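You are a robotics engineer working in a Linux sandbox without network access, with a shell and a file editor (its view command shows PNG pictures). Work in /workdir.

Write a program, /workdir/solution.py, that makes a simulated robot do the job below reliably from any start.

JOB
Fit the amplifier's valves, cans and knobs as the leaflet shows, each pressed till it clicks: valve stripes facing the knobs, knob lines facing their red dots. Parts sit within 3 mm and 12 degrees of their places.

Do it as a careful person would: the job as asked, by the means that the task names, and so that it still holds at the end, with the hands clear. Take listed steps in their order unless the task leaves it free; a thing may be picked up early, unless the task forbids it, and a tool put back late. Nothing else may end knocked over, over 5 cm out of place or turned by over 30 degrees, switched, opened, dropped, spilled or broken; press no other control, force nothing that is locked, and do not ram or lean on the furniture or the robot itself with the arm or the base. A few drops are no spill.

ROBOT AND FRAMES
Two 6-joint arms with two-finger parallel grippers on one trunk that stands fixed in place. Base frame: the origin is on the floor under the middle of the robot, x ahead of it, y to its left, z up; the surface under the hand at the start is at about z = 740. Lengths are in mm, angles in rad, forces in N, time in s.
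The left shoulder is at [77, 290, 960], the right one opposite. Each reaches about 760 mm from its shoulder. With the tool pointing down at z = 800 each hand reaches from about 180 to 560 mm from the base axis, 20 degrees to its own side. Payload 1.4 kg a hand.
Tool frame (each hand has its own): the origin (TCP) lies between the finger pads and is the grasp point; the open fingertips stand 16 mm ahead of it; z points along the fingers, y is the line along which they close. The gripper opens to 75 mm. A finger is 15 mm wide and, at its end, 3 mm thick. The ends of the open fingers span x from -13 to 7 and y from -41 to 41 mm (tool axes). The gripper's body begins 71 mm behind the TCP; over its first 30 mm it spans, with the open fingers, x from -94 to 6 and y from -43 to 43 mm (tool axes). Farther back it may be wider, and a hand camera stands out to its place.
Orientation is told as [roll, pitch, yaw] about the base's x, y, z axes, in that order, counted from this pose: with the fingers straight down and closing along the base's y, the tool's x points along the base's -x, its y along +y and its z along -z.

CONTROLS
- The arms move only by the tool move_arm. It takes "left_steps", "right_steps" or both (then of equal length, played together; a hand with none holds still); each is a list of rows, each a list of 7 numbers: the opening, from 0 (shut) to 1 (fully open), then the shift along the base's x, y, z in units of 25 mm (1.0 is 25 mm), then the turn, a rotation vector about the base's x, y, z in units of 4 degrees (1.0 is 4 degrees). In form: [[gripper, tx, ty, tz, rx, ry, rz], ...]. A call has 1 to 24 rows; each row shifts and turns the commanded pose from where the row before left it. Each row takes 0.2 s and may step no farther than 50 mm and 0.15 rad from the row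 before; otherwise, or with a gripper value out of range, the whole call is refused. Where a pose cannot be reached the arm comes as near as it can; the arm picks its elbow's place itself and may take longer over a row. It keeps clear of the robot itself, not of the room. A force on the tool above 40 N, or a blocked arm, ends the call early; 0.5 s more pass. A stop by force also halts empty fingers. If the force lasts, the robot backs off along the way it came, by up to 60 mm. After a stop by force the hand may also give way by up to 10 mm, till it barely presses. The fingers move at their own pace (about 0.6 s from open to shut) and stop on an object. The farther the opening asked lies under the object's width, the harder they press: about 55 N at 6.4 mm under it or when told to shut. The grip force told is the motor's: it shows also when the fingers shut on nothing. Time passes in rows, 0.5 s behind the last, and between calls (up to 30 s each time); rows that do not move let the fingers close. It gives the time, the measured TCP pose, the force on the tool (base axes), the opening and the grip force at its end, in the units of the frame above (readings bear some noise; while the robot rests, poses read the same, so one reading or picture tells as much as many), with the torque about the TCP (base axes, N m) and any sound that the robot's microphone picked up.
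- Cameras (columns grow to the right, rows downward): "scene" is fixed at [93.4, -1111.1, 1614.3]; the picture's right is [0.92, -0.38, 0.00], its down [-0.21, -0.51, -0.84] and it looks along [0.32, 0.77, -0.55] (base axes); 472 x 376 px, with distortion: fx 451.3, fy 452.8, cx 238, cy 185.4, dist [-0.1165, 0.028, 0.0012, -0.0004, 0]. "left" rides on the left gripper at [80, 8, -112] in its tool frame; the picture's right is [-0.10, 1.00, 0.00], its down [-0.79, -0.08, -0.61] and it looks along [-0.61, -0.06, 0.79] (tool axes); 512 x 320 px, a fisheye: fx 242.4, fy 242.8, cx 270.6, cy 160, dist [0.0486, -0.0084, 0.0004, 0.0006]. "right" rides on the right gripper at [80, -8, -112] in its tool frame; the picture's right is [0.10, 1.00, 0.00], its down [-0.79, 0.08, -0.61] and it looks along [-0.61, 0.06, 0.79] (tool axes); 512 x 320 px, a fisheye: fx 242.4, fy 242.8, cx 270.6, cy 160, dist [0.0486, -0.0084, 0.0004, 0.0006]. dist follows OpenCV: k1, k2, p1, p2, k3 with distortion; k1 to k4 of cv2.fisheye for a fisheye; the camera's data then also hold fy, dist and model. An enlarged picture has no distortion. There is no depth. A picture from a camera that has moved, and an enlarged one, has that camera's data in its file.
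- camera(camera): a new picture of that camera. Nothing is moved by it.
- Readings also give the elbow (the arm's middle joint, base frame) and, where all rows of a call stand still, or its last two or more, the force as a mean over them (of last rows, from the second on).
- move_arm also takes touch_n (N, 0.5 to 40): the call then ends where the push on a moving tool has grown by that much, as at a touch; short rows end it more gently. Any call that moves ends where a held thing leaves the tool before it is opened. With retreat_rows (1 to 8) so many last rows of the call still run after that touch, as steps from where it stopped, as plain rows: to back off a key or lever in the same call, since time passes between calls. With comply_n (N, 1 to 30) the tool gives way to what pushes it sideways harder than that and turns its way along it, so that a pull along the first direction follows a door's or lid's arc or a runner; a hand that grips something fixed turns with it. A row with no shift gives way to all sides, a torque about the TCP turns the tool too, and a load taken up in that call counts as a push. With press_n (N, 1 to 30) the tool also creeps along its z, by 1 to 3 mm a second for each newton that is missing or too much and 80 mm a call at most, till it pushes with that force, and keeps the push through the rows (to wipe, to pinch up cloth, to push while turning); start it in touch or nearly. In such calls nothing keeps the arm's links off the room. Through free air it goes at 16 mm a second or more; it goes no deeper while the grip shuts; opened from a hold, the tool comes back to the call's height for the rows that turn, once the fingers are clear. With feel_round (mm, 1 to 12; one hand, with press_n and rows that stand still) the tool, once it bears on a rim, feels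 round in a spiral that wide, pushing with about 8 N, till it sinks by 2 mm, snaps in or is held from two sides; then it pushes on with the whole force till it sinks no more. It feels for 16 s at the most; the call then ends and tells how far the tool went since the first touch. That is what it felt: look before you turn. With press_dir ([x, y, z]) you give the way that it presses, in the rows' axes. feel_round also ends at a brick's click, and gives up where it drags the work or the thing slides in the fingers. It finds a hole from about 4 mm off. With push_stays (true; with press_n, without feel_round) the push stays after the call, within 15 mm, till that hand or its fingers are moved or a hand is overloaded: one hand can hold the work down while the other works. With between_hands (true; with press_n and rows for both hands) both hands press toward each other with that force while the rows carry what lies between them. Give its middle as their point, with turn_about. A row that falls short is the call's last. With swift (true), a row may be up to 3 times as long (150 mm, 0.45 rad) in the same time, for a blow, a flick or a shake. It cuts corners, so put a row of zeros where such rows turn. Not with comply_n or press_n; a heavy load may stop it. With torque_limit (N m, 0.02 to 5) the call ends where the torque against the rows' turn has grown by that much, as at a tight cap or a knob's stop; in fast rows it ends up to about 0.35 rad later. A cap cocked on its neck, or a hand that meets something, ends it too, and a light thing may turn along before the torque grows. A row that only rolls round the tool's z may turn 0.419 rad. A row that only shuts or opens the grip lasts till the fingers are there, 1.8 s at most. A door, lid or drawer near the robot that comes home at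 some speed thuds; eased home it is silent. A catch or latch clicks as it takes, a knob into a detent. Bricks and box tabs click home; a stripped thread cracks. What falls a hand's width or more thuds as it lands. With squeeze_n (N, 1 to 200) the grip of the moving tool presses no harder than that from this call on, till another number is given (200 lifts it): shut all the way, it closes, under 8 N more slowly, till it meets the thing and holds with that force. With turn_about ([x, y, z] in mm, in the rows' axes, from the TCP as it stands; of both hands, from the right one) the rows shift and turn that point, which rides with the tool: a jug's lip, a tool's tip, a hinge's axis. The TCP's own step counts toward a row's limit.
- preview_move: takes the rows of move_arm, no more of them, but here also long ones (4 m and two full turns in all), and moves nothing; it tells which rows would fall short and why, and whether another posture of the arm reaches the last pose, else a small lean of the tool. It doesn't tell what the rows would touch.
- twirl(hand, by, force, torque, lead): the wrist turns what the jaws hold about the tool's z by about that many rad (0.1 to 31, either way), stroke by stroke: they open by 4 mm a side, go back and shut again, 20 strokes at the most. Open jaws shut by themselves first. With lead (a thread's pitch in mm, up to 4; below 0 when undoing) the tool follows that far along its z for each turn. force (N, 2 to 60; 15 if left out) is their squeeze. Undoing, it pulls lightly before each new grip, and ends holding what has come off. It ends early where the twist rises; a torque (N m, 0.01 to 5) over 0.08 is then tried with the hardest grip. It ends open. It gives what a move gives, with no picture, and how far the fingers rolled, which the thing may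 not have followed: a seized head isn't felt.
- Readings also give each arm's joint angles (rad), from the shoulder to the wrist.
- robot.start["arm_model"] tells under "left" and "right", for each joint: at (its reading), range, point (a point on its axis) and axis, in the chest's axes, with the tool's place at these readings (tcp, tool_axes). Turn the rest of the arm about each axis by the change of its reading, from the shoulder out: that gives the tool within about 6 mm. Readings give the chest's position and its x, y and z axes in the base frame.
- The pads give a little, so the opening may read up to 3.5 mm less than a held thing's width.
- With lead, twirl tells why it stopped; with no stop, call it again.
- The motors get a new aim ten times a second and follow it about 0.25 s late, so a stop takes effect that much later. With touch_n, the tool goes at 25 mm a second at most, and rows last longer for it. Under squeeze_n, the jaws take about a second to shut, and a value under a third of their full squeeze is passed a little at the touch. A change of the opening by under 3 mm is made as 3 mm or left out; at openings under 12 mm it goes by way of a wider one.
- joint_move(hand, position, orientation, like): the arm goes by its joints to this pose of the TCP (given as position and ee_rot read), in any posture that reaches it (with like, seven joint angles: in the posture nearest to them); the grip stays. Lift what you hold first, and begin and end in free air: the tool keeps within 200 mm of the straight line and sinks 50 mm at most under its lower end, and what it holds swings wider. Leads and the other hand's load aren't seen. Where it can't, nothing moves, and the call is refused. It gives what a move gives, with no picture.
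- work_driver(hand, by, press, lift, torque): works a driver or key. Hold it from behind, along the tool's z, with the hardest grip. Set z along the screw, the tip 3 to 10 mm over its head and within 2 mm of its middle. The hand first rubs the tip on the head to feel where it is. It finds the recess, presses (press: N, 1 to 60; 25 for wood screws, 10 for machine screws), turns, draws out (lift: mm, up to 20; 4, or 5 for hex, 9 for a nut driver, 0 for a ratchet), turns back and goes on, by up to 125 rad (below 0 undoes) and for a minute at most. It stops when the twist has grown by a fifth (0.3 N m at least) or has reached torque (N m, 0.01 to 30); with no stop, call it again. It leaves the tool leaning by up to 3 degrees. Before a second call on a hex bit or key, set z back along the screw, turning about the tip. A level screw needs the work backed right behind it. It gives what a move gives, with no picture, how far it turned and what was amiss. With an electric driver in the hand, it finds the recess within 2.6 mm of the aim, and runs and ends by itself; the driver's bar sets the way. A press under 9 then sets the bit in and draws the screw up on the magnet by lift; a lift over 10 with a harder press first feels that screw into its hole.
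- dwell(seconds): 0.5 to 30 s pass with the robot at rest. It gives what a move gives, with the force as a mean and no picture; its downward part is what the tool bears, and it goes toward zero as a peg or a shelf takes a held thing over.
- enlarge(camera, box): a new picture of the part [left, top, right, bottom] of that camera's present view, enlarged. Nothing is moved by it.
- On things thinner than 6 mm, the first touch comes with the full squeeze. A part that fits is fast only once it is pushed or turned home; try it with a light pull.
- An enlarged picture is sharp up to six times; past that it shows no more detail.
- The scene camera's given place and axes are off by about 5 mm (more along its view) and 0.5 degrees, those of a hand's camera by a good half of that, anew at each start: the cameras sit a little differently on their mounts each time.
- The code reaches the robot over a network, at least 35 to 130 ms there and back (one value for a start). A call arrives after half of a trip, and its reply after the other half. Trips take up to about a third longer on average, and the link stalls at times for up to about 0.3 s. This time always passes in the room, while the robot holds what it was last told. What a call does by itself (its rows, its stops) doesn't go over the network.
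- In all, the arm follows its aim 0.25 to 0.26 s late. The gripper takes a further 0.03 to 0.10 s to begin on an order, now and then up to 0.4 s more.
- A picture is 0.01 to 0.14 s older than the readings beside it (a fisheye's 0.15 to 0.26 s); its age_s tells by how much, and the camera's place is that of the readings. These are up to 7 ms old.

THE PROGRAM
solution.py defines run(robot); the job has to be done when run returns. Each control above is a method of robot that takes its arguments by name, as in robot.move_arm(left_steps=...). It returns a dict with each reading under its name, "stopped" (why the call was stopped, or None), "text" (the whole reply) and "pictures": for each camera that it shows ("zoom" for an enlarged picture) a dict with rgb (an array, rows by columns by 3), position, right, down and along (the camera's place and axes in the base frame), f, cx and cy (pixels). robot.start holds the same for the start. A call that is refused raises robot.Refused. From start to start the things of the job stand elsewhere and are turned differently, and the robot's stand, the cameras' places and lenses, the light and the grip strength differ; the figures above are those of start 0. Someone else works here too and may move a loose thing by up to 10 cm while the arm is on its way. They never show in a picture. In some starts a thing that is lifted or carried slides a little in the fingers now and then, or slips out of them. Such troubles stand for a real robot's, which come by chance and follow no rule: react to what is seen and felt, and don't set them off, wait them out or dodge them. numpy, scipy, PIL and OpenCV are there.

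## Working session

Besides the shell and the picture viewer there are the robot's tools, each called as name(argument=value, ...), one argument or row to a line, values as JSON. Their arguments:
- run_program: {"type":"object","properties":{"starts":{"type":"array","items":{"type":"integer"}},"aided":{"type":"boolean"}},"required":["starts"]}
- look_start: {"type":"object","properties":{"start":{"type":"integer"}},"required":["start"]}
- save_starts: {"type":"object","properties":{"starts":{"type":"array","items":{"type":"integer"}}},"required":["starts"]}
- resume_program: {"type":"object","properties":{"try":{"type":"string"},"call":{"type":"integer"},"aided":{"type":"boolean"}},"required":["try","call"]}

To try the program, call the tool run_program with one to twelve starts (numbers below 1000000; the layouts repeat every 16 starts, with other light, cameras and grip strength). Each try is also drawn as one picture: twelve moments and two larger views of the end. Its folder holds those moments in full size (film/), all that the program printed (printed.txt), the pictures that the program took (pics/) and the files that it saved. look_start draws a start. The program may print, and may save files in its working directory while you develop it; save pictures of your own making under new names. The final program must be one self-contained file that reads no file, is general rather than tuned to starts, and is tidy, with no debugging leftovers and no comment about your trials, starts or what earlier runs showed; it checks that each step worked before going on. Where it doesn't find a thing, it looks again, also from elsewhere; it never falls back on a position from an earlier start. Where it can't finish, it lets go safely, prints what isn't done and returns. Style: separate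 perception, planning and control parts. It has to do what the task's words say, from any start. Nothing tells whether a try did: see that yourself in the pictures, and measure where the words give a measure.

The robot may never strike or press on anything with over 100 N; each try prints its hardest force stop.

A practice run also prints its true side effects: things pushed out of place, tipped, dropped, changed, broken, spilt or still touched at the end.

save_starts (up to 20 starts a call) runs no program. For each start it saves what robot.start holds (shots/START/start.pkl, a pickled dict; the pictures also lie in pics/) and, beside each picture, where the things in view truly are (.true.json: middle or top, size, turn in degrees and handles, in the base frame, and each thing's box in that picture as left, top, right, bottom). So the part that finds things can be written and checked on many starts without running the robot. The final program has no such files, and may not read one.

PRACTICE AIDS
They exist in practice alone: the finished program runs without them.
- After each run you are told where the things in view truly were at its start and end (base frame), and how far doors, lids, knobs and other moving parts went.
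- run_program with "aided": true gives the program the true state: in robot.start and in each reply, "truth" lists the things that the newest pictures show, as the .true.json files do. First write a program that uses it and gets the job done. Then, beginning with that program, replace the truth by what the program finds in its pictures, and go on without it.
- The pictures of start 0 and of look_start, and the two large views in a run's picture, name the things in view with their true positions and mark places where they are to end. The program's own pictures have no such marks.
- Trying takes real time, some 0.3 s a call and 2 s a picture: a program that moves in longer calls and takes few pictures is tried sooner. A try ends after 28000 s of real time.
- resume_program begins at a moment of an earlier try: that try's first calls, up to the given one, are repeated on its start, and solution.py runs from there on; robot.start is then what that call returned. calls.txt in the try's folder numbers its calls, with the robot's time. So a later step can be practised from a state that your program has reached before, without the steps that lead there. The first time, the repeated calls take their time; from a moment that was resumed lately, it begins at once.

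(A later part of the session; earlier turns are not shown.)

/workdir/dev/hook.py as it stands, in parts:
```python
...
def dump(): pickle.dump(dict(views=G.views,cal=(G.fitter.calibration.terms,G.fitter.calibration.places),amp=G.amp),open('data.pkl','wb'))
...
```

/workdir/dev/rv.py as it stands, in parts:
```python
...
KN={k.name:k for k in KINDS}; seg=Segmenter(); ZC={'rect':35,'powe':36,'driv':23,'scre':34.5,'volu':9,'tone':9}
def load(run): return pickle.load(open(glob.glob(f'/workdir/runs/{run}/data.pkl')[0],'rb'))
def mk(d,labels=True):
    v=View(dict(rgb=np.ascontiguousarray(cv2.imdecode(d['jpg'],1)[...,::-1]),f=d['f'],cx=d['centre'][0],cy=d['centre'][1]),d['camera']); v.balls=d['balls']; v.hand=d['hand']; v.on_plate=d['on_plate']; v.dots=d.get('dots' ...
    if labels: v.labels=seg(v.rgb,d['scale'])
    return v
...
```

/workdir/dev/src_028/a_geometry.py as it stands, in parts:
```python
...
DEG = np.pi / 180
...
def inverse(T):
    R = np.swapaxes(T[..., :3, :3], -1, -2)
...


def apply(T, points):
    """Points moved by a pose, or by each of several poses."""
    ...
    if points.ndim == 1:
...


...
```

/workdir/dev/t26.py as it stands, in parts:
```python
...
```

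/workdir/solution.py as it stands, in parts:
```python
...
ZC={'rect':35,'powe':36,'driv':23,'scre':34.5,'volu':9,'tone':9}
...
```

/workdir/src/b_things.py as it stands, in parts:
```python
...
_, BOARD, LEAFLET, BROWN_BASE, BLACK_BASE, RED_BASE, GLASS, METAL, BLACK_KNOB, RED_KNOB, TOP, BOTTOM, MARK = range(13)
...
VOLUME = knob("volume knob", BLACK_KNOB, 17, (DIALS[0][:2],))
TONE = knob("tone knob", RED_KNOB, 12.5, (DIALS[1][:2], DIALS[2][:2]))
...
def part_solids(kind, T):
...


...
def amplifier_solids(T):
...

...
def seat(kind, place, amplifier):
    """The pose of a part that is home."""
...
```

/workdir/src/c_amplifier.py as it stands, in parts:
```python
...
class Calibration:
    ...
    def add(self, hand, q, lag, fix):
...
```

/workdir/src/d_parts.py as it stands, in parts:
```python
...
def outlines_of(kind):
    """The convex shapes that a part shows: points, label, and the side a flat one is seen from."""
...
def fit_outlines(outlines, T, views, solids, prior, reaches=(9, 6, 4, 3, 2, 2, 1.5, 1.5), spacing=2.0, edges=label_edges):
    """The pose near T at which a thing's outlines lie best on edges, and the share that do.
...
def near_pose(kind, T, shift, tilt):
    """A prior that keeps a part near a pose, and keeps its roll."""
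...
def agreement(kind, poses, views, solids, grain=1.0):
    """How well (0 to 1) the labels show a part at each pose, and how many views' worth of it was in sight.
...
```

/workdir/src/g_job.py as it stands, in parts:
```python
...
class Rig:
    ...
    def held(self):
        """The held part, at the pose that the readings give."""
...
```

View /workdir/view/a.png

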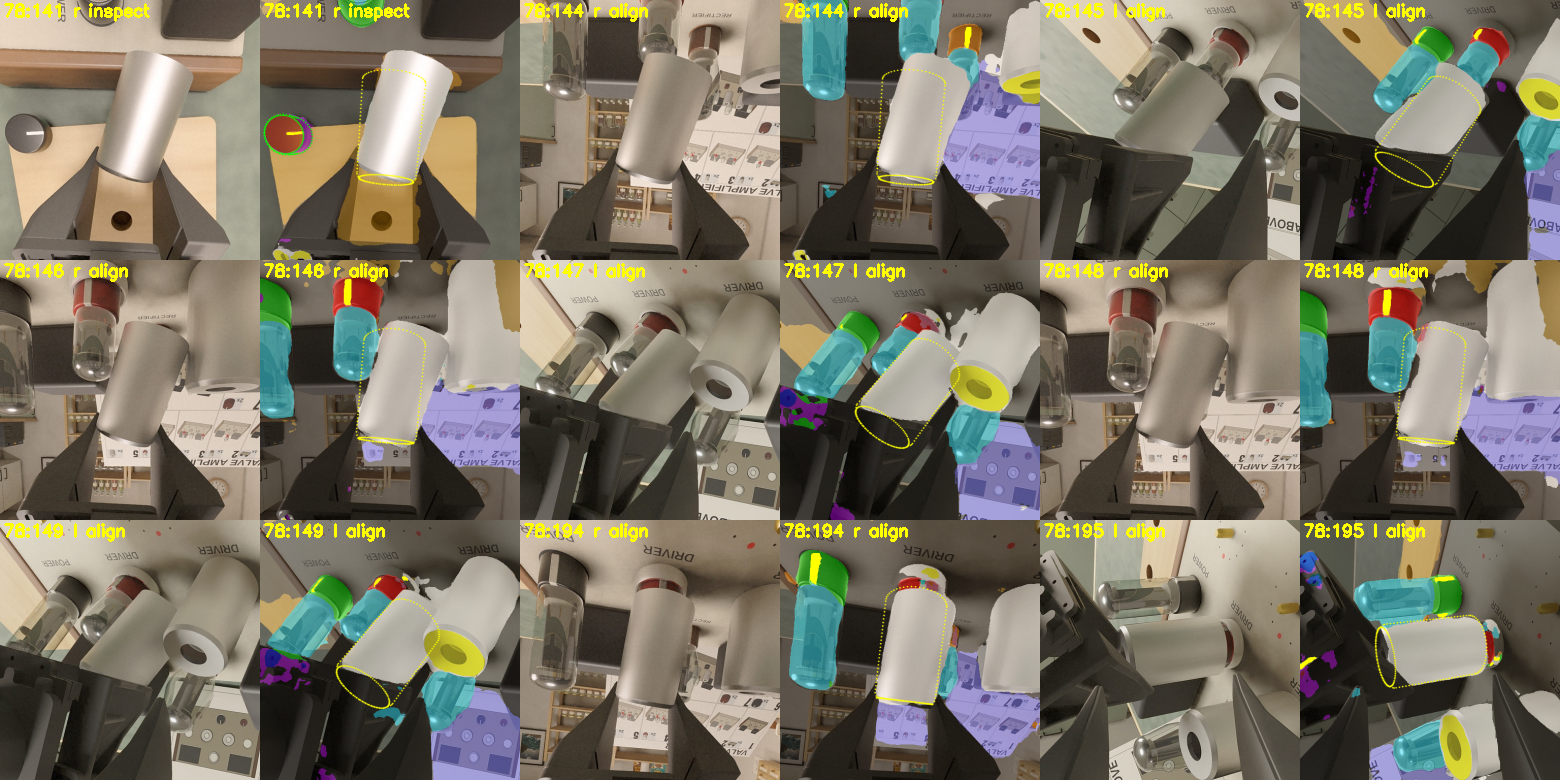

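```bash
cd /workdir/dev; cat > t69.py <<'EOF'
"""replay of all held fits: python t69.py make RUNGLOB"""
from rv import *
def cases(pat):
    out=[]
    for p in sorted(glob.glob(f'/workdir/runs/{pat}/data.pkl')):
        D=pickle.load(open(p,'rb')); V=D['views']; n={}
        for i,e in enumerate(V):
            tag=e['tag'].split('/')[-1]
            if tag not in('inspect','align') or e['hand']!=e['held'][0]: continue
            key=(tag,e['held'][4],e['held'][0]); n[key]=n.get(key,0)+1
            if n[key]>2: continue
            kind=KN[e['held'][1]]; vs=[mk(e)]; tr=list(e['truth'] or [])
            if i+1<len(V) and V[i+1]['tag']==e['tag'] and V[i+1]['hand']!=e['hand']: vs.append(mk(V[i+1])); tr+=V[i+1]['truth'] or []
            for v in vs:
                v.slack=.2 if v.dots>=12 else .5 if v.dots else 1.5 if tag=='align' else .8 if v.hand==e['hand'] else 2.; v.jpg=v.d['jpg']; v.rgb=None; v.d=None
                if kind in (VOLUME,TONE): v.labels[kind.label]=cv2.add(v.labels[BLACK_KNOB],v.labels[RED_KNOB])
                v.labels={l:cv2.imencode('.png',v.labels[l])[1] for l in (kind.label,GLASS,TOP,BOTTOM,MARK)}
            amp=e['amp']; sol=amplifier_solids(amp)+[s for k,pl in e['fitted'] for s in part_solids(KN[k],seat(KN[k],pl,amp))]
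            T=e['held'][3]@inverse(e['held'][2]); W=amp@inverse(D['amp']); ts=[(apply(W,np.array(t['centre'],float)),t['tilt']) for t in tr if t['name']==kind.name]
            t=min(ts,key=lambda t:np.linalg.norm(t[0]-T[:3,3])) if ts else None
            out.append(dict(src=(p.split('/')[-2].split('start')[1],i),tag=tag,kind=kind.name,tool=e['held'][3],T=T,views=vs,sol=sol,truth=t,play=(3 if n[key]==1 else 1.5) if tag=='align' else len(vs)))
    return out
import copy
def each(name='/tmp/held.pkl'):
    for c in pickle.load(open(name,'rb')):
        c=dict(c); c['views']=[copy.copy(v) for v in c['views']]
        for v in c['views']: v.rgb=np.ascontiguousarray(cv2.imdecode(v.jpg,1)[...,::-1]); v.labels={l:cv2.imdecode(x,0) for l,x in v.labels.items()}
        yield c
def err(c,T):
    if c['truth'] is None: return np.nan,np.nan
    return np.linalg.norm(apply(T,(0,0,ZC[c['kind'][:4]]))-c['truth'][0]),abs(np.arccos(np.clip(T[2,2],-1,1))/DEG-c['truth'][1])
if __name__=='__main__': C=cases(sys.argv[2]); print(len(C)); pickle.dump(C,open('/tmp/held.pkl','wb'))
EOF
time python t69.py make "03[01]_*"; cat > t70.py <<'EOF'
from t69 import *
def fitted(kind,tool,views,solids,start,play,reaches,skew=1):
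    near = near_pose(kind, start, play, 0.03 * play)
    def prior(moved):
        part = inverse(tool) @ moved
        return np.concatenate([near(moved), [apply(part, kind.middle)[1] / 0.7/skew, part[1, 2] / 0.017/skew]])
    rough, share = fit_outlines(outlines_of(kind), start, views, solids, prior, reaches)
    fine = fit_outlines(outlines_of(kind), rough, views, solids, prior, (2, 1.4, 1, 0.7, 0.5, 0.4), edges=functools.partial(picture_edges, kind))[0]
    (score,), (sight,) = agreement(kind, fine[None], views, solids)
    return score,share,sight,fine
R=[]
for c in each():
    kind=KN[c['kind']]; a=fitted(kind,c['tool'],c['views'],c['sol'],c['T'],c['play'],(4,3,2,1.5,1.5)); b=fitted(kind,c['tool'],c['views'],c['sol'],c['T'],6,(9,6,4,3,2,2,1.5,1.5),15)
    ea,eb=err(c,a[3]),err(c,b[3]); sk=(inverse(c['tool'])@b[3])[1,2]/DEG; R.append((*a[:3],*ea,*b[:2],*eb,sk))
    if a[1]<.6 or b[0]+b[1]>a[0]+a[1]+.1 or ea[1]>5 or ea[0]>7: print(c['src'],c['kind'][:4],c['tag'],len(c['views']),np.round(a[:3],2),np.round(ea,0),'|',np.round(b[:2],2),np.round(eb,0),round(sk))
R=np.array(R); print(np.percentile(R[:,1],[1,5,10,25,50]).round(2),np.percentile(R[:,0]+R[:,1],[1,5,10,25,50]).round(2))
EOF
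time python t70.py
```

```text
806
('64', 28) rect inspect 1 [0.92 0.6  1.  ] [4. 1.] | [0.93 0.6 ] [4. 0.] 1
('64', 31) rect align 2 [0.82 0.5  2.  ] [1. 1.] | [0.82 0.5 ] [1. 1.] 1
('64', 33) rect align 2 [0.78 0.46 2.  ] [1. 2.] | [0.81 0.46] [1. 1.] 1
('64', 45) powe inspect 1 [0.9  0.51 1.  ] [2. 2.] | [0.9 0.5] [2. 2.] 0
('64', 46) powe inspect 2 [0.82 0.5  1.96] [1. 0.] | [0.82 0.5 ] [1. 0.] 0
('64', 55) powe inspect 1 [0.93 0.4  1.  ] [1. 4.] | [0.9  0.46] [2. 0.] -2
('64', 58) powe align 2 [0.95 0.52 2.  ] [0. 2.] | [0.95 0.53] [1. 1.] -2
('64', 60) powe align 2 [0.95 0.5  1.99] [1. 2.] | [0.95 0.49] [1. 2.] -1
('64', 66) powe inspect 1 [0.86 0.54 0.98] [3. 1.] | [0.88 0.51] [4. 1.] 1
('64', 67) powe inspect 2 [0.92 0.55 1.98] [1. 0.] | [0.92 0.56] [1. 0.] 1
('64', 72) powe inspect 1 [0.86 0.54 1.  ] [3. 1.] | [0.88 0.51] [5. 0.] 0
('64', 75) powe align 2 [0.89 0.54 1.97] [1. 1.] | [0.9  0.52] [4. 2.] 0
('64', 77) powe align 2 [0.93 0.52 1.93] [4. 1.] | [0.92 0.49] [4. 1.] 0
('64', 91) powe inspect 1 [0.9  0.38 0.97] [3. 0.] | [0.92 0.38] [5. 0.] 0
('64', 129) driv align 2 [0.92 0.53 1.82] [1. 1.] | [0.92 0.53] [1. 1.] 0
('64', 131) driv align 2 [0.94 0.58 1.82] [1. 0.] | [0.94 0.58] [1. 0.] 0
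('64', 183) scre inspect 1 [0.84 0.32 0.99] [2. 2.] | [0.78 0.34] [3. 6.] -2
('65', 36) rect inspect 1 [0.79 0.55 1.  ] [3. 3.] | [0.86 0.55] [3. 0.] 0
('65', 44) rect inspect 1 [0.84 0.23 1.  ] [6. 4.] | [0.92 0.55] [2. 0.] 12
('65', 45) rect inspect 2 [0.77 0.21 2.  ] [4. 8.] | [0.9  0.62] [1. 0.] 12
('65', 50) rect inspect 1 [0.91 0.59 1.  ] [3. 2.] | [0.93 0.64] [4. 2.] 3
('65', 57) rect align 2 [0.87 0.55 1.61] [1. 2.] | [0.87 0.54] [1. 2.] -1
('65', 59) rect align 2 [0.94 0.59 1.61] [1. 0.] | [0.94 0.59] [1. 0.] -1
('65', 65) powe inspect 1 [0.93 0.58 1.  ] [4. 2.] | [0.95 0.57] [4. 1.] 0
('65', 66) powe inspect 2 [0.88 0.54 1.92] [1. 1.] | [0.88 0.54] [1. 1.] 0
('65', 73) powe inspect 1 [0.95 0.58 0.99] [1. 0.] | [0.95 0.58] [2. 0.] -1
('65', 76) powe align 2 [0.93 0.58 1.8 ] [1. 0.] | [0.93 0.58] [1. 0.] 0
('65', 78) powe align 2 [0.93 0.57 1.79] [1. 1.] | [0.93 0.57] [1. 1.] 0
('65', 116) powe inspect 1 [0.88 0.49 1.  ] [3. 0.] | [0.92 0.48] [4. 2.] 2
('65', 117) powe inspect 2 [0.85 0.37 1.85] [ 5. 10.] | [0.89 0.5 ] [1. 1.] 0
('65', 124) powe inspect 1 [0.94 0.57 1.  ] [2. 0.] | [0.94 0.57] [3. 0.] 0
('65', 127) powe align 2 [0.93 0.59 1.93] [1. 0.] | [0.93 0.59] [1. 0.] 0
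('65', 129) powe align 2 [0.92 0.58 1.95] [0. 2.] | [0.93 0.58] [0. 1.] -1
('65', 169) driv align 2 [0.91 0.6  1.64] [2. 1.] | [0.91 0.61] [1. 1.] 0
('65', 183) driv inspect 1 [0.83 0.54 0.98] [2. 0.] | [0.84 0.53] [1. 2.] 2
('66', 29) rect inspect 1 [0.93 0.54 1.  ] [4. 1.] | [0.93 0.53] [4. 1.] 1
('66', 30) rect inspect 2 [0.9  0.52 2.  ] [1. 0.] | [0.9  0.51] [1. 0.] 1
('66', 39) rect inspect 1 [0.9  0.52 1.  ] [1. 0.] | [0.92 0.64] [2. 0.] 0
('66', 46) rect align 2 [0.93 0.43 1.58] [1. 0.] | [0.93 0.59] [1. 0.] 2
('66', 54) powe inspect 1 [0.86 0.2  0.98] [16.  1.] | [0.94 0.55] [4. 3.] 1
('66', 57) powe align 2 [0.87 0.2  1.55] [14.  0.] | [0.94 0.39] [1. 0.] 1
('66', 59) powe align 2 [0.92 0.52 1.67] [1. 0.] | [0.92 0.52] [1. 0.] 0
('66', 65) powe inspect 1 [0.67 0.36 0.96] [3. 0.] | [0.62 0.36] [3. 1.] -1
('66', 66) powe inspect 2 [0.83 0.4  2.  ] [2. 0.] | [0.84 0.4 ] [2. 0.] 0
('66', 71) powe inspect 1 [0.82 0.51 1.  ] [8. 1.] | [0.83 0.49] [7. 2.] -1
('66', 78) powe align 2 [0.94 0.59 1.75] [1. 0.] | [0.94 0.59] [2. 0.] -1
('66', 80) powe align 2 [0.94 0.59 1.74] [2. 0.] | [0.94 0.59] [2. 0.] 0
('66', 99) driv inspect 1 [0.95 0.59 1.  ] [3. 0.] | [0.95 0.58] [3. 2.] 0
('66', 104) driv align 2 [0.91 0.53 1.94] [1. 1.] | [0.9  0.55] [1. 1.] 0
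('66', 127) scre inspect 1 [0.96 0.37 1.  ] [7. 7.] | [0.95 0.78] [3. 1.] 3
('67', 56) rect inspect 1 [0.67 0.18 1.  ] [14. 43.] | [0.62 0.27] [ 7. 34.] 3
('67', 59) rect align 2 [0.6  0.19 1.68] [12. 50.] | [0.63 0.19] [12. 46.] 2
('67', 61) rect inspect 1 [0.85 0.49 1.  ] [1. 1.] | [0.85 0.49] [1. 0.] 4
('67', 65) rect inspect 1 [0.91 0.57 1.  ] [2. 0.] | [0.91 0.59] [1. 0.] 0
('67', 132) powe inspect 1 [0.96 0.57 0.99] [4. 1.] | [0.95 0.57] [5. 0.] 0
('67', 135) powe align 2 [0.94 0.52 1.93] [2. 1.] | [0.94 0.52] [1. 1.] 0
('67', 137) powe align 2 [0.95 0.52 1.98] [1. 1.] | [0.95 0.52] [1. 1.] 0
('67', 153) powe inspect 1 [0.94 0.51 0.99] [4. 2.] | [0.93 0.53] [3. 1.] 0
('67', 198) powe align 2 [0.94 0.58 1.99] [1. 0.] | [0.94 0.58] [1. 0.] 0
('67', 200) powe align 2 [0.94 0.58 1.98] [1. 0.] | [0.94 0.58] [0. 0.] 0
('67', 211) driv align 2 [0.95 0.58 1.57] [1. 0.] | [0.95 0.58] [1. 0.] 0
('67', 213) driv align 2 [0.93 0.59 1.61] [1. 0.] | [0.95 0.59] [1. 0.] 0
('67', 220) driv inspect 2 [0.82 0.49 1.83] [2. 0.] | [0.79 0.42] [2. 0.] 0
('67', 230) driv align 2 [0.94 0.59 1.85] [2. 0.] | [0.94 0.59] [2. 0.] -1
('68', 44) rect inspect 1 [0.93 0.49 1.  ] [6. 0.] | [0.97 0.65] [3. 0.] 4
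('68', 45) rect inspect 2 [0.9  0.59 2.  ] [2. 2.] | [0.93 0.59] [1. 0.] 3
('68', 50) rect inspect 1 [0.92 0.57 1.  ] [2. 1.] | [0.91 0.57] [2. 0.] -1
('68', 53) rect align 2 [0.92 0.6  1.71] [0. 0.] | [0.92 0.6 ] [0. 0.] 0
('68', 64) powe align 2 [0.93 0.47 1.88] [1. 1.] | [0.93 0.47] [1. 1.] -1
('68', 66) powe align 2 [0.92 0.5  1.9 ] [1. 0.] | [0.92 0.5 ] [1. 0.] -1
('68', 94) powe inspect 1 [0.89 0.55 0.99] [2. 0.] | [0.91 0.51] [10.  2.] 0
('68', 97) powe align 2 [0.87 0.52 1.76] [1. 1.] | [0.87 0.52] [1. 1.] 0
('68', 99) powe align 2 [0.88 0.53 1.74] [1. 1.] | [0.88 0.54] [1. 0.] 0
('68', 120) driv align 2 [0.96 0.59 1.44] [1. 1.] | [0.96 0.58] [1. 1.] 0
('68', 126) driv inspect 1 [0.9 0.6 1. ] [1. 0.] | [0.9  0.59] [1. 0.] -1
('68', 127) driv inspect 2 [0.92 0.52 1.97] [2. 1.] | [0.92 0.52] [2. 1.] -1
('68', 210) tone align 2 [0.88 0.57 1.08] [2. 2.] | [0.92 0.65] [0. 0.] 2
('69', 31) rect inspect 1 [0.95 0.51 1.  ] [4. 0.] | [0.94 0.52] [3. 0.] 0
('69', 38) rect inspect 1 [0.9  0.57 1.  ] [1. 0.] | [0.91 0.56] [1. 0.] 0
('69', 57) powe inspect 1 [0.94 0.49 1.  ] [3. 0.] | [0.94 0.58] [3. 1.] -1
('69', 60) powe align 2 [0.94 0.57 1.69] [1. 0.] | [0.94 0.57] [1. 1.] -1
('69', 62) powe align 2 [0.94 0.57 1.7 ] [1. 0.] | [0.94 0.58] [1. 1.] -1
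('69', 68) powe inspect 1 [0.89 0.57 1.  ] [2. 1.] | [0.9  0.56] [2. 0.] 0
('69', 78) powe inspect 1 [0.94 0.52 1.  ] [0. 1.] | [0.94 0.53] [1. 0.] 0
('69', 81) powe align 2 [0.96 0.6  1.99] [1. 0.] | [0.96 0.6 ] [1. 0.] -1
('69', 99) driv inspect 1 [0.95 0.57 1.  ] [1. 0.] | [0.95 0.57] [2. 0.] 0
('69', 159) volu inspect 1 [0.83 0.5  0.99] [7. 1.] | [0.93 0.72] [3. 0.] 2
('70', 45) rect align 2 [0.81 0.5  1.56] [1. 2.] | [0.85 0.49] [2. 3.] 0
('70', 47) rect align 2 [0.84 0.52 1.52] [1. 0.] | [0.84 0.5 ] [1. 0.] 0
('70', 53) powe inspect 1 [0.93 0.56 0.98] [2. 0.] | [0.94 0.57] [1. 0.] -1
('70', 56) powe align 2 [0.91 0.48 1.97] [0. 1.] | [0.91 0.47] [1. 2.] -1
('70', 58) powe align 2 [0.93 0.48 1.97] [3. 3.] | [0.93 0.5 ] [1. 0.] 0
('70', 74) powe inspect 1 [0.91 0.44 0.99] [6. 7.] | [0.91 0.45] [5. 7.] 0
('70', 132) powe inspect 1 [0.95 0.54 1.  ] [2. 0.] | [0.95 0.55] [2. 0.] -1
('70', 135) powe align 2 [0.92 0.51 1.7 ] [1. 0.] | [0.92 0.51] [1. 0.] 0
('70', 137) powe align 2 [0.89 0.47 1.7 ] [1. 0.] | [0.89 0.47] [1. 0.] 0
('70', 145) powe inspect 1 [0.92 0.51 1.  ] [2. 3.] | [0.93 0.52] [1. 1.] 0
('71', 46) rect inspect 1 [0.43 0.12 1.  ] [12. 61.] | [0.57 0.17] [11. 45.] 12
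('71', 47) rect inspect 1 [0.43 0.11 1.  ] [12. 63.] | [0.47 0.14] [ 8. 57.] 7
('72', 29) rect inspect 1 [0.83 0.17 1.  ] [4. 1.] | [0.93 0.62] [3. 1.] -14
('72', 30) rect inspect 2 [0.85 0.51 2.  ] [ 3. 10.] | [0.95 0.57] [1. 0.] -13
('72', 39) rect inspect 1 [0.81 0.57 0.98] [2. 1.] | [0.82 0.57] [3. 1.] -1
('72', 46) rect align 2 [0.94 0.59 1.99] [1. 0.] | [0.94 0.59] [1. 1.] 2
('72', 48) rect align 2 [0.93 0.57 1.99] [1. 0.] | [0.93 0.57] [1. 0.] 2
('72', 55) powe inspect 2 [0.86 0.54 1.97] [1. 1.] | [0.87 0.52] [1. 1.] 0
('72', 62) powe inspect 1 [0.87 0.34 1.  ] [6. 1.] | [0.88 0.39] [2. 1.] -2
('72', 65) powe align 2 [0.87 0.5  1.78] [0. 0.] | [0.88 0.51] [0. 0.] -2
('72', 67) powe align 2 [0.91 0.52 1.74] [1. 0.] | [0.91 0.52] [1. 0.] -1
('72', 73) powe inspect 1 [0.86 0.55 1.  ] [1. 1.] | [0.87 0.54] [1. 1.] -1
('72', 74) powe inspect 2 [0.95 0.59 2.  ] [1. 0.] | [0.95 0.59] [1. 0.] -1
('72', 79) powe inspect 1 [0.9  0.56 1.  ] [2. 0.] | [0.9  0.56] [2. 0.] 0
('72', 82) powe align 2 [0.93 0.58 1.84] [1. 2.] | [0.93 0.58] [1. 2.] -1
('72', 84) powe align 2 [0.95 0.57 1.87] [1. 2.] | [0.95 0.57] [1. 1.] -1
('72', 96) powe inspect 1 [0.9  0.55 1.  ] [5. 3.] | [0.91 0.58] [1. 0.] 0
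('72', 129) driv align 2 [0.93 0.59 1.84] [1. 0.] | [0.93 0.6 ] [1. 2.] 0
('72', 131) driv align 2 [0.93 0.58 1.89] [1. 1.] | [0.94 0.58] [1. 1.] 0
('72', 141) driv inspect 1 [0.96 0.57 1.  ] [2. 1.] | [0.95 0.55] [2. 0.] 0
('73', 53) powe inspect 1 [0.92 0.55 0.99] [2. 0.] | [0.91 0.53] [2. 2.] 0
('73', 56) powe align 2 [0.91 0.53 1.31] [0. 0.] | [0.91 0.53] [0. 0.] 0
('73', 58) powe align 2 [0.91 0.51 1.33] [1. 0.] | [0.91 0.53] [1. 0.] 0
('73', 68) powe inspect 1 [0.78 0.46 1.  ] [5. 1.] | [0.77 0.52] [2. 0.] 0
('73', 69) powe inspect 1 [0.78 0.47 1.  ] [5. 1.] | [0.78 0.5 ] [2. 0.] 0
('74', 30) rect inspect 1 [0.86 0.48 1.  ] [3. 1.] | [0.86 0.49] [2. 1.] -1
('74', 33) rect align 2 [0.95 0.6  1.82] [0. 0.] | [0.95 0.6 ] [0. 0.] 0
('74', 44) powe align 2 [0.93 0.56 1.73] [0. 1.] | [0.93 0.56] [0. 1.] 0
('74', 46) powe align 2 [0.92 0.56 1.76] [1. 0.] | [0.92 0.56] [1. 0.] 0
('74', 53) powe inspect 2 [0.92 0.57 1.9 ] [1. 1.] | [0.92 0.56] [1. 0.] 1
('74', 58) powe inspect 1 [0.89 0.59 1.  ] [1. 0.] | [0.91 0.6 ] [2. 0.] 0
('74', 65) powe align 2 [0.9  0.55 1.85] [1. 0.] | [0.9  0.55] [1. 0.] 0
('74', 67) powe align 2 [0.91 0.51 1.83] [0. 1.] | [0.92 0.51] [1. 1.] 1
('74', 73) driv inspect 1 [0.95 0.58 1.  ] [1. 0.] | [0.94 0.58] [2. 3.] 1
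('74', 76) driv align 2 [0.96 0.55 1.6 ] [1. 0.] | [0.96 0.55] [1. 0.] 0
('74', 89) driv align 2 [0.95 0.58 1.62] [1. 1.] | [0.95 0.59] [1. 1.] 0
('74', 100) scre align 2 [0.86 0.56 1.69] [1. 0.] | [0.86 0.56] [1. 0.] 0
('75', 30) rect inspect 1 [0.84 0.49 1.  ] [2. 1.] | [0.84 0.5 ] [2. 0.] 1
('75', 33) rect align 2 [0.94 0.54 1.97] [1. 0.] | [0.94 0.54] [1. 0.] 1
('75', 35) rect align 2 [0.95 0.57 1.95] [2. 1.] | [0.94 0.57] [1. 1.] 1
('75', 47) powe inspect 1 [0.84 0.5  1.  ] [1. 1.] | [0.87 0.51] [8. 3.] -2
('75', 50) powe align 2 [0.88 0.52 1.61] [1. 0.] | [0.88 0.52] [1. 0.] -1
('75', 52) powe align 2 [0.85 0.5  1.43] [1. 1.] | [0.85 0.5 ] [1. 0.] -1
('75', 58) powe inspect 1 [0.89 0.39 1.  ] [1. 2.] | [0.89 0.39] [2. 3.] 1
('75', 59) powe inspect 2 [0.84 0.49 1.92] [2. 2.] | [0.84 0.49] [2. 3.] 0
('75', 63) powe align 2 [0.91 0.49 1.67] [2. 0.] | [0.91 0.48] [1. 0.] 0
('75', 65) powe align 2 [0.89 0.43 1.48] [2. 0.] | [0.89 0.42] [0. 0.] 1
('75', 104) scre align 2 [0.86 0.56 1.62] [1. 1.] | [0.86 0.56] [1. 1.] 0
('75', 140) scre align 2 [0.83 0.59 1.59] [0. 1.] | [0.83 0.58] [0. 0.] -1
('75', 144) scre inspect 1 [0.8 0.3 1. ] [8. 0.] | [0.91 0.61] [1. 0.] 0
('76', 37) rect inspect 1 [0.93 0.54 1.  ] [1. 1.] | [0.94 0.63] [1. 1.] 1
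('76', 38) rect inspect 2 [0.94 0.55 1.98] [3. 0.] | [0.94 0.54] [3. 0.] 1
('76', 45) rect inspect 1 [0.93 0.54 1.  ] [2. 0.] | [0.93 0.55] [2. 0.] 0
('76', 52) rect align 2 [0.93 0.54 1.72] [1. 0.] | [0.92 0.54] [1. 0.] 0
('76', 54) rect align 2 [0.91 0.56 1.75] [1. 0.] | [0.91 0.56] [1. 0.] 0
('76', 60) powe inspect 1 [0.95 0.46 0.96] [2. 0.] | [0.95 0.46] [3. 1.] 0
('76', 68) powe inspect 1 [0.9  0.52 0.98] [3. 0.] | [0.9  0.51] [4. 0.] 0
('76', 71) powe align 2 [0.92 0.49 1.73] [1. 1.] | [0.92 0.49] [1. 1.] 0
('76', 73) powe align 2 [0.93 0.51 1.72] [2. 1.] | [0.93 0.51] [2. 1.] 0
('76', 80) powe inspect 2 [0.9  0.49 1.83] [2. 0.] | [0.9  0.48] [2. 0.] 0
('76', 87) powe inspect 1 [0.87 0.5  0.98] [1. 1.] | [0.91 0.51] [8. 6.] -1
('76', 90) powe align 2 [0.92 0.52 1.7 ] [0. 0.] | [0.92 0.52] [0. 0.] 0
('76', 92) powe align 2 [0.91 0.5  1.69] [1. 0.] | [0.9  0.49] [0. 0.] 0
('76', 107) driv align 2 [0.92 0.57 2.  ] [1. 1.] | [0.92 0.57] [1. 1.] 0
('76', 109) driv align 2 [0.95 0.58 1.99] [1. 1.] | [0.95 0.59] [1. 1.] 0
('76', 115) driv inspect 1 [0.89 0.49 1.  ] [3. 0.] | [0.89 0.5 ] [2. 0.] 1
('76', 121) driv inspect 1 [0.86 0.59 0.98] [3. 0.] | [0.86 0.56] [4. 1.] 0
('76', 154) scre align 2 [0.8  0.53 1.72] [1. 0.] | [0.8  0.53] [1. 0.] 0
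('76', 163) volu align 2 [0.73 0.59 1.47] [1. 1.] | [0.73 0.59] [1. 1.] 0
('76', 165) volu align 2 [0.8  0.6  1.45] [1. 0.] | [0.8  0.58] [1. 0.] 0
('76', 176) tone align 2 [0.86 0.53 1.38] [0. 0.] | [0.85 0.62] [1. 0.] 0
('76', 187) tone align 2 [0.77 0.45 1.56] [ 1. 10.] | [0.76 0.59] [1. 1.] -1
('76', 189) tone align 2 [0.82 0.55 1.46] [1. 6.] | [0.82 0.56] [1. 2.] 0
('77', 30) rect inspect 1 [0.82 0.39 1.  ] [3. 2.] | [0.8  0.39] [3. 2.] -1
('77', 31) rect inspect 2 [0.77 0.47 1.91] [1. 0.] | [0.77 0.47] [1. 1.] -1
('77', 36) rect inspect 1 [0.91 0.51 1.  ] [1. 1.] | [0.92 0.5 ] [1. 1.] 0
('77', 43) rect align 2 [0.95 0.58 1.75] [0. 0.] | [0.94 0.58] [0. 0.] 0
('77', 45) rect align 2 [0.94 0.59 1.72] [1. 0.] | [0.95 0.59] [1. 0.] 0
('77', 51) powe inspect 1 [0.91 0.5  1.  ] [2. 0.] | [0.92 0.49] [2. 0.] 1
('77', 52) powe inspect 2 [0.94 0.55 1.86] [2. 0.] | [0.94 0.55] [2. 0.] 1
('77', 59) powe inspect 1 [0.72 0.35 1.  ] [2. 2.] | [0.8  0.35] [3. 3.] -1
('77', 62) powe align 2 [0.87 0.45 1.63] [1. 1.] | [0.86 0.44] [1. 1.] 0
('77', 64) powe align 2 [0.87 0.45 1.63] [0. 1.] | [0.86 0.46] [0. 1.] -1
('77', 71) powe inspect 2 [0.9  0.51 1.98] [1. 0.] | [0.9 0.5] [1. 0.] 0
('77', 80) powe inspect 1 [0.94 0.53 1.  ] [1. 1.] | [0.95 0.54] [4. 1.] 0
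('77', 81) powe inspect 2 [0.86 0.48 1.97] [2. 2.] | [0.88 0.46] [3. 4.] 1
('77', 85) powe align 2 [0.94 0.51 1.89] [1. 0.] | [0.94 0.51] [1. 0.] 0
('77', 87) powe align 2 [0.94 0.5  1.92] [1. 0.] | [0.94 0.5 ] [1. 0.] 0
('77', 96) driv align 2 [0.94 0.56 1.64] [1. 0.] | [0.94 0.56] [1. 1.] -1
('77', 98) driv align 2 [0.96 0.55 1.57] [1. 0.] | [0.96 0.55] [1. 0.] 1
('77', 104) driv inspect 1 [0.93 0.6  1.  ] [2. 1.] | [0.94 0.6 ] [2. 1.] -3
('77', 161) tone align 2 [0.54 0.54 1.51] [1. 0.] | [0.55 0.54] [0. 2.] 2
('78', 29) rect inspect 1 [0.77 0.48 1.  ] [2. 0.] | [0.78 0.48] [2. 2.] 1
('78', 40) powe inspect 1 [0.94 0.55 1.  ] [2. 1.] | [0.95 0.54] [1. 0.] 0
('78', 43) powe align 2 [0.92 0.54 1.51] [0. 0.] | [0.92 0.54] [0. 0.] 0
('78', 45) powe align 2 [0.93 0.51 1.53] [0. 0.] | [0.93 0.51] [0. 0.] 0
('78', 53) powe inspect 1 [0.84 0.52 1.  ] [1. 1.] | [0.85 0.51] [2. 2.] 0
('78', 54) powe inspect 2 [0.84 0.46 1.98] [1. 1.] | [0.84 0.46] [1. 0.] 0
('78', 66) powe align 2 [0.91 0.56 1.92] [1. 0.] | [0.92 0.56] [1. 0.] 0
('78', 68) powe align 2 [0.93 0.53 1.88] [1. 0.] | [0.93 0.53] [1. 0.] 0
('78', 86) driv inspect 2 [0.93 0.58 2.  ] [1. 0.] | [0.92 0.59] [1. 0.] 0
('78', 141) scre inspect 1 [0.86 0.18 1.  ] [13.  7.] | [0.98 0.88] [1. 0.] -13
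('78', 144) scre align 2 [0.89 0.32 1.65] [10.  8.] | [0.94 0.68] [1. 1.] -13
('78', 146) scre align 2 [0.92 0.36 1.56] [ 9. 14.] | [0.95 0.68] [1. 0.] -13
('78', 162) scre inspect 1 [0.87 0.46 1.  ] [6. 2.] | [0.95 0.77] [1. 0.] -9
('78', 206) scre inspect 1 [0.22 0.3  1.  ] [2. 0.] | [0.22 0.28] [5. 0.] 0
('78', 207) scre inspect 2 [0.6  0.56 2.  ] [1. 0.] | [0.6  0.55] [1. 0.] 0
('79', 30) rect inspect 1 [0.82 0.23 1.  ] [3. 1.] | [0.82 0.41] [1. 4.] -14
('79', 31) rect inspect 2 [0.85 0.27 1.99] [ 4. 16.] | [0.88 0.57] [1. 0.] -14
('79', 38) rect inspect 1 [0.75 0.24 1.  ] [4. 5.] | [0.92 0.54] [2. 3.] -7
('79', 42) rect inspect 1 [0.65 0.12 1.  ] [10.  7.] | [0.9  0.54] [2. 8.] -5
('79', 53) rect align 2 [0.95 0.6  1.79] [0. 1.] | [0.95 0.6 ] [0. 1.] -1
('79', 63) powe inspect 1 [0.85 0.55 1.  ] [1. 0.] | [0.87 0.55] [1. 2.] 1
('79', 64) powe inspect 2 [0.88 0.48 1.99] [1. 1.] | [0.88 0.48] [1. 1.] 1
('79', 73) powe inspect 1 [0.92 0.44 1.  ] [2. 0.] | [0.94 0.42] [5. 1.] 0
('79', 76) powe align 2 [0.94 0.54 1.65] [1. 0.] | [0.94 0.54] [1. 0.] 0
('79', 78) powe align 2 [0.9  0.52 1.7 ] [1. 0.] | [0.91 0.53] [1. 0.] 0
('79', 94) powe inspect 1 [0.89 0.62 1.  ] [5. 2.] | [0.95 0.67] [3. 0.] 2
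('79', 95) powe inspect 2 [0.81 0.58 1.99] [2. 0.] | [0.81 0.59] [1. 0.] 1
('79', 104) powe inspect 1 [0.84 0.47 1.  ] [2. 0.] | [0.83 0.48] [2. 0.] 0
('79', 111) powe align 2 [0.95 0.56 2.  ] [1. 0.] | [0.95 0.56] [1. 0.] 0
('79', 113) powe align 2 [0.93 0.57 2.  ] [1. 1.] | [0.93 0.57] [1. 1.] 0
('79', 131) driv inspect 2 [0.94 0.51 2.  ] [2. 1.] | [0.94 0.51] [2. 1.] 1
('79', 140) driv inspect 1 [0.8  0.59 0.99] [1. 0.] | [0.8  0.54] [1. 1.] 0
('79', 164) scre inspect 1 [0.63 0.59 1.  ] [1. 2.] | [0.63 0.6 ] [3. 4.] -6
('79', 173) scre align 2 [0.91 0.58 1.19] [0. 0.] | [0.91 0.57] [0. 0.] 0
('79', 205) tone inspect 1 [0.86 0.45 1.  ] [ 4. 28.] | [0.92 0.81] [3. 7.] -20
('79', 209) tone inspect 1 [0.86 0.61 1.  ] [ 1. 12.] | [0.95 0.8 ] [2. 2.] -1
('79', 213) tone inspect 1 [0.81 0.72 0.99] [5. 5.] | [0.95 0.78] [2. 2.] 3
('80', 32) rect inspect 1 [0.94 0.57 1.  ] [3. 0.] | [0.95 0.58] [2. 1.] -1
('80', 35) rect align 2 [0.85 0.5  2.  ] [2. 1.] | [0.87 0.49] [1. 0.] 0
('80', 37) rect align 2 [0.89 0.49 2.  ] [0. 0.] | [0.89 0.49] [1. 0.] -1
('80', 43) powe inspect 1 [0.9  0.59 1.  ] [2. 2.] | [0.9  0.58] [2. 2.] 1
('80', 44) powe inspect 2 [0.85 0.58 1.95] [1. 0.] | [0.85 0.58] [1. 0.] 0
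('80', 49) powe inspect 1 [0.91 0.47 0.98] [3. 0.] | [0.9  0.47] [1. 0.] -1
('80', 52) powe align 2 [0.94 0.59 1.71] [1. 0.] | [0.94 0.59] [1. 0.] -1
('80', 54) powe align 2 [0.94 0.58 1.7 ] [1. 0.] | [0.94 0.58] [1. 0.] 0
('80', 60) powe inspect 1 [0.91 0.57 0.99] [2. 1.] | [0.91 0.54] [2. 1.] 0
('80', 61) powe inspect 2 [0.92 0.52 1.94] [1. 0.] | [0.93 0.54] [1. 0.] 0
('80', 68) powe inspect 1 [0.71 0.38 1.  ] [2. 1.] | [0.71 0.34] [2. 1.] 0
('80', 71) powe align 2 [0.96 0.5  1.59] [1. 0.] | [0.97 0.49] [1. 0.] -1
('80', 73) powe align 2 [0.9  0.49 1.6 ] [1. 0.] | [0.93 0.48] [2. 2.] -2
('80', 103) scre inspect 1 [0.46 0.49 1.  ] [2. 1.] | [0.46 0.46] [3. 3.] 3
('80', 146) scre inspect 1 [0.65 0.25 0.98] [20.  0.] | [0.74 0.19] [16.  3.] 3
('80', 151) scre inspect 1 [0.94 0.5  1.  ] [4. 1.] | [0.96 0.77] [1. 0.] -1
('80', 179) scre inspect 1 [0.93 0.57 1.  ] [2. 1.] | [0.94 0.58] [2. 2.] 0
('80', 207) scre inspect 1 [0.73 0.44 1.  ] [1. 1.] | [0.74 0.44] [1. 1.] 0
('80', 211) scre align 2 [0.82 0.54 1.74] [1. 0.] | [0.82 0.54] [1. 0.] 0
('82', 31) rect inspect 1 [0.93 0.58 1.  ] [2. 0.] | [0.94 0.58] [3. 1.] 1
('82', 32) rect inspect 2 [0.89 0.53 1.99] [2. 0.] | [0.89 0.53] [2. 0.] 0
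('82', 39) rect inspect 1 [0.83 0.51 1.  ] [1. 0.] | [0.93 0.63] [3. 1.] 1
('82', 43) rect inspect 1 [0.88 0.6  1.  ] [1. 1.] | [0.92 0.57] [3. 5.] -1
('82', 50) rect align 2 [0.93 0.57 1.96] [1. 0.] | [0.93 0.57] [1. 0.] 0
('82', 52) rect align 2 [0.93 0.57 1.98] [1. 1.] | [0.93 0.57] [1. 1.] 0
('82', 60) powe inspect 1 [0.95 0.45 0.99] [2. 0.] | [0.96 0.43] [2. 1.] 0
('82', 63) powe align 2 [0.91 0.55 1.41] [1. 1.] | [0.91 0.55] [0. 0.] 0
('82', 65) powe align 2 [0.9  0.51 1.39] [1. 0.] | [0.91 0.51] [1. 2.] 0
('82', 71) powe inspect 1 [0.84 0.38 1.  ] [2. 1.] | [0.76 0.42] [5. 2.] 2
('82', 72) powe inspect 2 [0.89 0.48 1.94] [1. 0.] | [0.89 0.49] [1. 0.] 0
('82', 79) powe inspect 1 [0.83 0.55 1.  ] [2. 0.] | [0.85 0.55] [5. 1.] 0
('82', 86) powe align 2 [0.95 0.59 1.76] [1. 0.] | [0.95 0.59] [1. 1.] 0
('82', 88) powe align 2 [0.95 0.58 1.75] [1. 0.] | [0.95 0.58] [1. 0.] 0
('82', 99) driv align 2 [0.96 0.59 1.68] [1. 0.] | [0.97 0.59] [1. 0.] -1
('82', 153) volu inspect 1 [0.72 0.57 1.  ] [2. 0.] | [0.72 0.52] [2. 0.] 0
('82', 198) tone align 2 [0.65 0.59 1.27] [1. 0.] | [0.64 0.54] [1. 1.] 0
('82', 200) tone align 2 [0.68 0.53 1.28] [1. 2.] | [0.68 0.46] [1. 1.] -1
('83', 37) rect inspect 1 [0.87 0.56 1.  ] [2. 1.] | [0.88 0.55] [2. 2.] 0
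('83', 41) rect inspect 1 [0.94 0.6  1.  ] [2. 0.] | [0.94 0.6 ] [1. 0.] 1
('83', 44) rect align 2 [0.91 0.55 1.57] [0. 0.] | [0.92 0.54] [0. 1.] 0
('83', 46) rect align 2 [0.92 0.58 1.52] [1. 0.] | [0.92 0.58] [1. 0.] 0
('83', 57) powe align 2 [0.92 0.59 1.74] [1. 1.] | [0.92 0.59] [1. 1.] -1
('83', 59) powe align 2 [0.94 0.59 1.74] [1. 0.] | [0.93 0.59] [1. 1.] 0
('83', 65) powe inspect 1 [0.95 0.6  1.  ] [3. 0.] | [0.95 0.6 ] [3. 0.] -1
('83', 68) powe align 2 [0.93 0.58 1.71] [1. 1.] | [0.93 0.58] [1. 1.] 0
('83', 70) powe align 2 [0.92 0.55 1.7 ] [1. 0.] | [0.91 0.54] [1. 0.] 0
('83', 76) driv inspect 1 [0.95 0.6  1.  ] [3. 1.] | [0.95 0.61] [2. 1.] 0
('83', 79) driv align 2 [0.93 0.55 1.6 ] [1. 0.] | [0.93 0.55] [1. 1.] 1
('83', 81) driv align 2 [0.92 0.59 1.6 ] [1. 0.] | [0.91 0.58] [1. 1.] 1
('83', 88) driv inspect 2 [0.92 0.57 1.87] [2. 0.] | [0.92 0.57] [2. 0.] 1
('83', 96) driv align 2 [0.94 0.56 1.73] [1. 0.] | [0.94 0.56] [1. 0.] 1
('83', 98) driv align 2 [0.95 0.58 1.71] [2. 0.] | [0.95 0.57] [1. 1.] 1
('83', 129) scre align 2 [0.85 0.5  1.68] [1. 0.] | [0.85 0.5 ] [1. 0.] 0
('83', 152) scre inspect 1 [0.9  0.59 1.  ] [2. 1.] | [0.9 0.6] [1. 1.] 0
('83', 155) scre align 2 [0.87 0.58 1.8 ] [1. 1.] | [0.87 0.58] [1. 1.] 0
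('85', 39) rect inspect 1 [0.93 0.53 1.  ] [2. 0.] | [0.94 0.53] [3. 0.] 0
('85', 42) rect align 2 [0.93 0.58 1.96] [1. 0.] | [0.93 0.58] [1. 0.] 0
('85', 44) rect align 2 [0.9  0.53 1.98] [1. 1.] | [0.9  0.52] [1. 0.] 0
('85', 50) powe inspect 1 [0.95 0.58 0.99] [3. 0.] | [0.96 0.58] [4. 1.] 0
('85', 53) powe align 2 [0.89 0.56 1.84] [1. 0.] | [0.89 0.55] [1. 0.] 0
('85', 55) powe align 2 [0.89 0.52 1.83] [0. 1.] | [0.89 0.52] [0. 1.] 0
('85', 63) powe inspect 1 [0.85 0.54 0.99] [2. 0.] | [0.89 0.55] [4. 7.] 0
('85', 64) powe inspect 2 [0.92 0.54 1.96] [2. 0.] | [0.92 0.54] [1. 0.] 0
('85', 69) powe inspect 1 [0.81 0.46 0.98] [1. 1.] | [0.85 0.46] [10.  6.] 1
('85', 72) powe align 2 [0.89 0.51 1.65] [1. 1.] | [0.88 0.49] [1. 1.] 0
('85', 74) powe align 2 [0.89 0.57 1.66] [1. 0.] | [0.89 0.57] [1. 0.] 0
('85', 95) driv inspect 1 [0.87 0.45 1.  ] [2. 0.] | [0.87 0.49] [3. 1.] -1
('85', 113) scre align 2 [0.89 0.57 1.34] [0. 1.] | [0.89 0.56] [0. 1.] 0
('85', 119) scre inspect 1 [0.88 0.38 0.99] [5. 1.] | [0.97 0.84] [2. 0.] 0
('85', 142) volu inspect 1 [0.58 0.39 1.  ] [2. 1.] | [0.66 0.38] [5. 4.] -5
('85', 145) volu align 2 [0.6  0.49 2.  ] [0. 1.] | [0.59 0.49] [0. 1.] 0
('85', 147) volu align 2 [0.64 0.55 2.  ] [0. 2.] | [0.64 0.51] [0. 1.] -1
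('85', 175) tone align 2 [0.66 0.52 1.2 ] [1. 1.] | [0.64 0.52] [1. 0.] 1
('86', 33) rect align 2 [0.86 0.51 1.5 ] [1. 0.] | [0.86 0.51] [2. 3.] 0
('86', 35) rect align 2 [0.88 0.54 1.48] [1. 0.] | [0.87 0.54] [1. 0.] 0
('86', 41) powe inspect 1 [0.96 0.56 0.98] [2. 0.] | [0.96 0.58] [2. 0.] 0
('86', 44) powe align 2 [0.94 0.56 1.79] [1. 0.] | [0.94 0.56] [1. 0.] 0
('86', 46) powe align 2 [0.94 0.55 1.74] [1. 0.] | [0.94 0.54] [1. 0.] 0
('86', 53) powe inspect 2 [0.94 0.6  1.98] [2. 0.] | [0.95 0.6 ] [2. 0.] 0
('86', 62) powe inspect 1 [0.95 0.55 1.  ] [3. 0.] | [0.95 0.56] [3. 0.] -1
('86', 65) powe align 2 [0.95 0.51 1.72] [1. 0.] | [0.95 0.51] [1. 0.] -1
('86', 67) powe align 2 [0.94 0.51 1.73] [1. 0.] | [0.94 0.51] [1. 0.] 0
('86', 87) driv align 2 [0.97 0.59 1.77] [0. 0.] | [0.96 0.6 ] [1. 0.] 0
('86', 89) driv align 2 [0.94 0.57 1.79] [1. 0.] | [0.94 0.57] [1. 0.] 0
('86', 99) scre inspect 1 [0.85 0.42 1.  ] [6. 1.] | [0.94 0.82] [2. 2.] -2
('86', 102) scre align 2 [0.94 0.62 1.55] [  1. 164.] | [0.93 0.64] [  1. 165.] 0
('86', 104) scre align 2 [0.91 0.54 1.58] [  1. 164.] | [0.91 0.52] [  1. 164.] 0
('86', 110) scre inspect 1 [0.78 0.51 1.  ] [  3. 171.] | [0.82 0.52] [  3. 173.] 1
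('86', 114) scre inspect 1 [0.4  0.52 1.  ] [ 3. 24.] | [0.43 0.49] [ 5. 23.] 0
('86', 118) scre inspect 1 [0.44 0.48 1.  ] [2. 0.] | [0.44 0.46] [2. 0.] 0
('86', 135) scre align 2 [0.86 0.54 1.6 ] [0. 0.] | [0.87 0.54] [0. 0.] 0
('87', 45) rect inspect 1 [0.85 0.5  1.  ] [1. 1.] | [0.85 0.47] [1. 0.] -1
('87', 48) rect align 2 [0.85 0.46 1.96] [1. 2.] | [0.85 0.47] [1. 2.] 0
('87', 50) rect align 2 [0.82 0.42 1.97] [1. 4.] | [0.82 0.42] [1. 3.] -1
('87', 59) powe inspect 2 [0.88 0.57 2.  ] [2. 0.] | [0.89 0.57] [2. 0.] 0
('87', 64) powe inspect 1 [0.81 0.42 1.  ] [2. 0.] | [0.9 0.4] [3. 4.] -1
('87', 67) powe align 2 [0.92 0.55 1.88] [1. 0.] | [0.92 0.54] [2. 0.] 0
('87', 69) powe align 2 [0.94 0.53 1.8 ] [1. 0.] | [0.94 0.53] [1. 0.] 0
('87', 75) powe inspect 1 [0.89 0.59 1.  ] [5. 0.] | [0.9  0.58] [8. 0.] 0
('87', 76) powe inspect 2 [0.93 0.6  1.91] [2. 0.] | [0.93 0.6 ] [3. 0.] 1
('87', 81) powe inspect 1 [0.87 0.47 0.99] [1. 1.] | [0.87 0.48] [1. 0.] -1
('87', 84) powe align 2 [0.86 0.53 1.74] [1. 1.] | [0.86 0.52] [1. 1.] 0
('87', 86) powe align 2 [0.89 0.56 1.71] [1. 1.] | [0.89 0.55] [1. 1.] 0
('87', 97) driv align 2 [0.95 0.57 1.72] [1. 1.] | [0.94 0.57] [1. 1.] 0
('87', 99) driv align 2 [0.96 0.57 1.7 ] [0. 0.] | [0.96 0.57] [0. 0.] 0
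('87', 110) driv align 2 [0.94 0.6  1.92] [1. 0.] | [0.94 0.59] [1. 1.] 0
('87', 130) scre inspect 1 [0.68 0.23 1.  ] [12.  3.] | [0.9 0.4] [9. 2.] -8
('89', 36) rect align 2 [0.91 0.59 1.67] [1. 0.] | [0.91 0.59] [1. 0.] 0
('89', 44) powe inspect 1 [0.92 0.55 1.  ] [3. 1.] | [0.92 0.55] [2. 1.] 1
('89', 47) powe align 2 [0.93 0.6  1.67] [1. 1.] | [0.93 0.6 ] [1. 1.] 0
('89', 49) powe align 2 [0.91 0.59 1.64] [1. 0.] | [0.9  0.59] [1. 0.] 0
('89', 57) powe inspect 1 [0.7  0.46 1.  ] [1. 1.] | [0.75 0.45] [1. 2.] -1
('89', 58) powe inspect 2 [0.91 0.43 1.92] [1. 1.] | [0.89 0.47] [0. 1.] 0
('89', 65) powe inspect 1 [0.74 0.45 1.  ] [2. 0.] | [0.74 0.45] [2. 1.] 0
('89', 68) powe align 2 [0.88 0.51 1.56] [0. 1.] | [0.88 0.51] [0. 1.] 0
('89', 70) powe align 2 [0.86 0.52 1.56] [1. 1.] | [0.86 0.51] [1. 1.] 0
('89', 81) driv align 2 [0.9  0.59 1.9 ] [1. 1.] | [0.9  0.59] [1. 1.] 0
('89', 88) driv inspect 2 [0.94 0.58 1.97] [1. 0.] | [0.94 0.58] [1. 0.] 0
('89', 96) driv align 2 [0.93 0.58 1.58] [0. 0.] | [0.93 0.58] [1. 0.] 0
('89', 98) driv align 2 [0.89 0.55 1.57] [1. 0.] | [0.89 0.55] [1. 0.] 0
('91', 30) rect inspect 1 [0.85 0.49 1.  ] [2. 0.] | [0.85 0.5 ] [2. 1.] 0
('91', 33) rect align 2 [0.94 0.58 1.72] [1. 1.] | [0.94 0.58] [1. 1.] 0
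('91', 35) rect align 2 [0.96 0.58 1.72] [0. 0.] | [0.96 0.58] [0. 0.] 0
('91', 41) powe inspect 1 [0.95 0.54 1.  ] [1. 1.] | [0.95 0.53] [1. 1.] 0
('91', 44) powe align 2 [0.92 0.53 1.56] [1. 1.] | [0.92 0.54] [1. 0.] 0
('91', 46) powe align 2 [0.91 0.52 1.58] [1. 0.] | [0.91 0.51] [1. 0.] -1
('91', 54) powe inspect 1 [0.9  0.55 1.  ] [2. 1.] | [0.91 0.51] [2. 0.] -1
('91', 57) powe align 2 [0.87 0.53 1.27] [1. 0.] | [0.87 0.43] [1. 0.] -1
('91', 59) powe align 2 [0.9  0.58 1.25] [1. 0.] | [0.89 0.53] [1. 1.] -1
('91', 65) driv inspect 1 [0.94 0.57 1.  ] [2. 1.] | [0.94 0.58] [2. 1.] 0
('91', 76) driv inspect 1 [0.91 0.5  1.  ] [3. 6.] | [0.9  0.58] [1. 1.] 0
('91', 98) scre align 2 [0.83 0.56 1.27] [1. 0.] | [0.84 0.56] [1. 0.] 0
('91', 104) scre inspect 1 [0.76 0.59 1.  ] [2. 1.] | [0.76 0.59] [4. 1.] -1
('91', 124) volu align 2 [0.67 0.55 1.59] [0. 0.] | [0.72 0.49] [7. 1.] 1
('91', 144) tone align 2 [0.86 0.57 1.23] [1. 1.] | [0.84 0.53] [1. 0.] 0
('91', 146) tone align 2 [0.89 0.55 1.19] [0. 0.] | [0.9  0.56] [0. 1.] -2
[0.2  0.43 0.49 0.55 0.61] [0.91 1.22 1.33 1.44 1.54]
real	1m12.218s
user	1m4.282s
sys	0m5.554s

real	2m0.309s
user	1m58.481s
sys	0m0.350s
```

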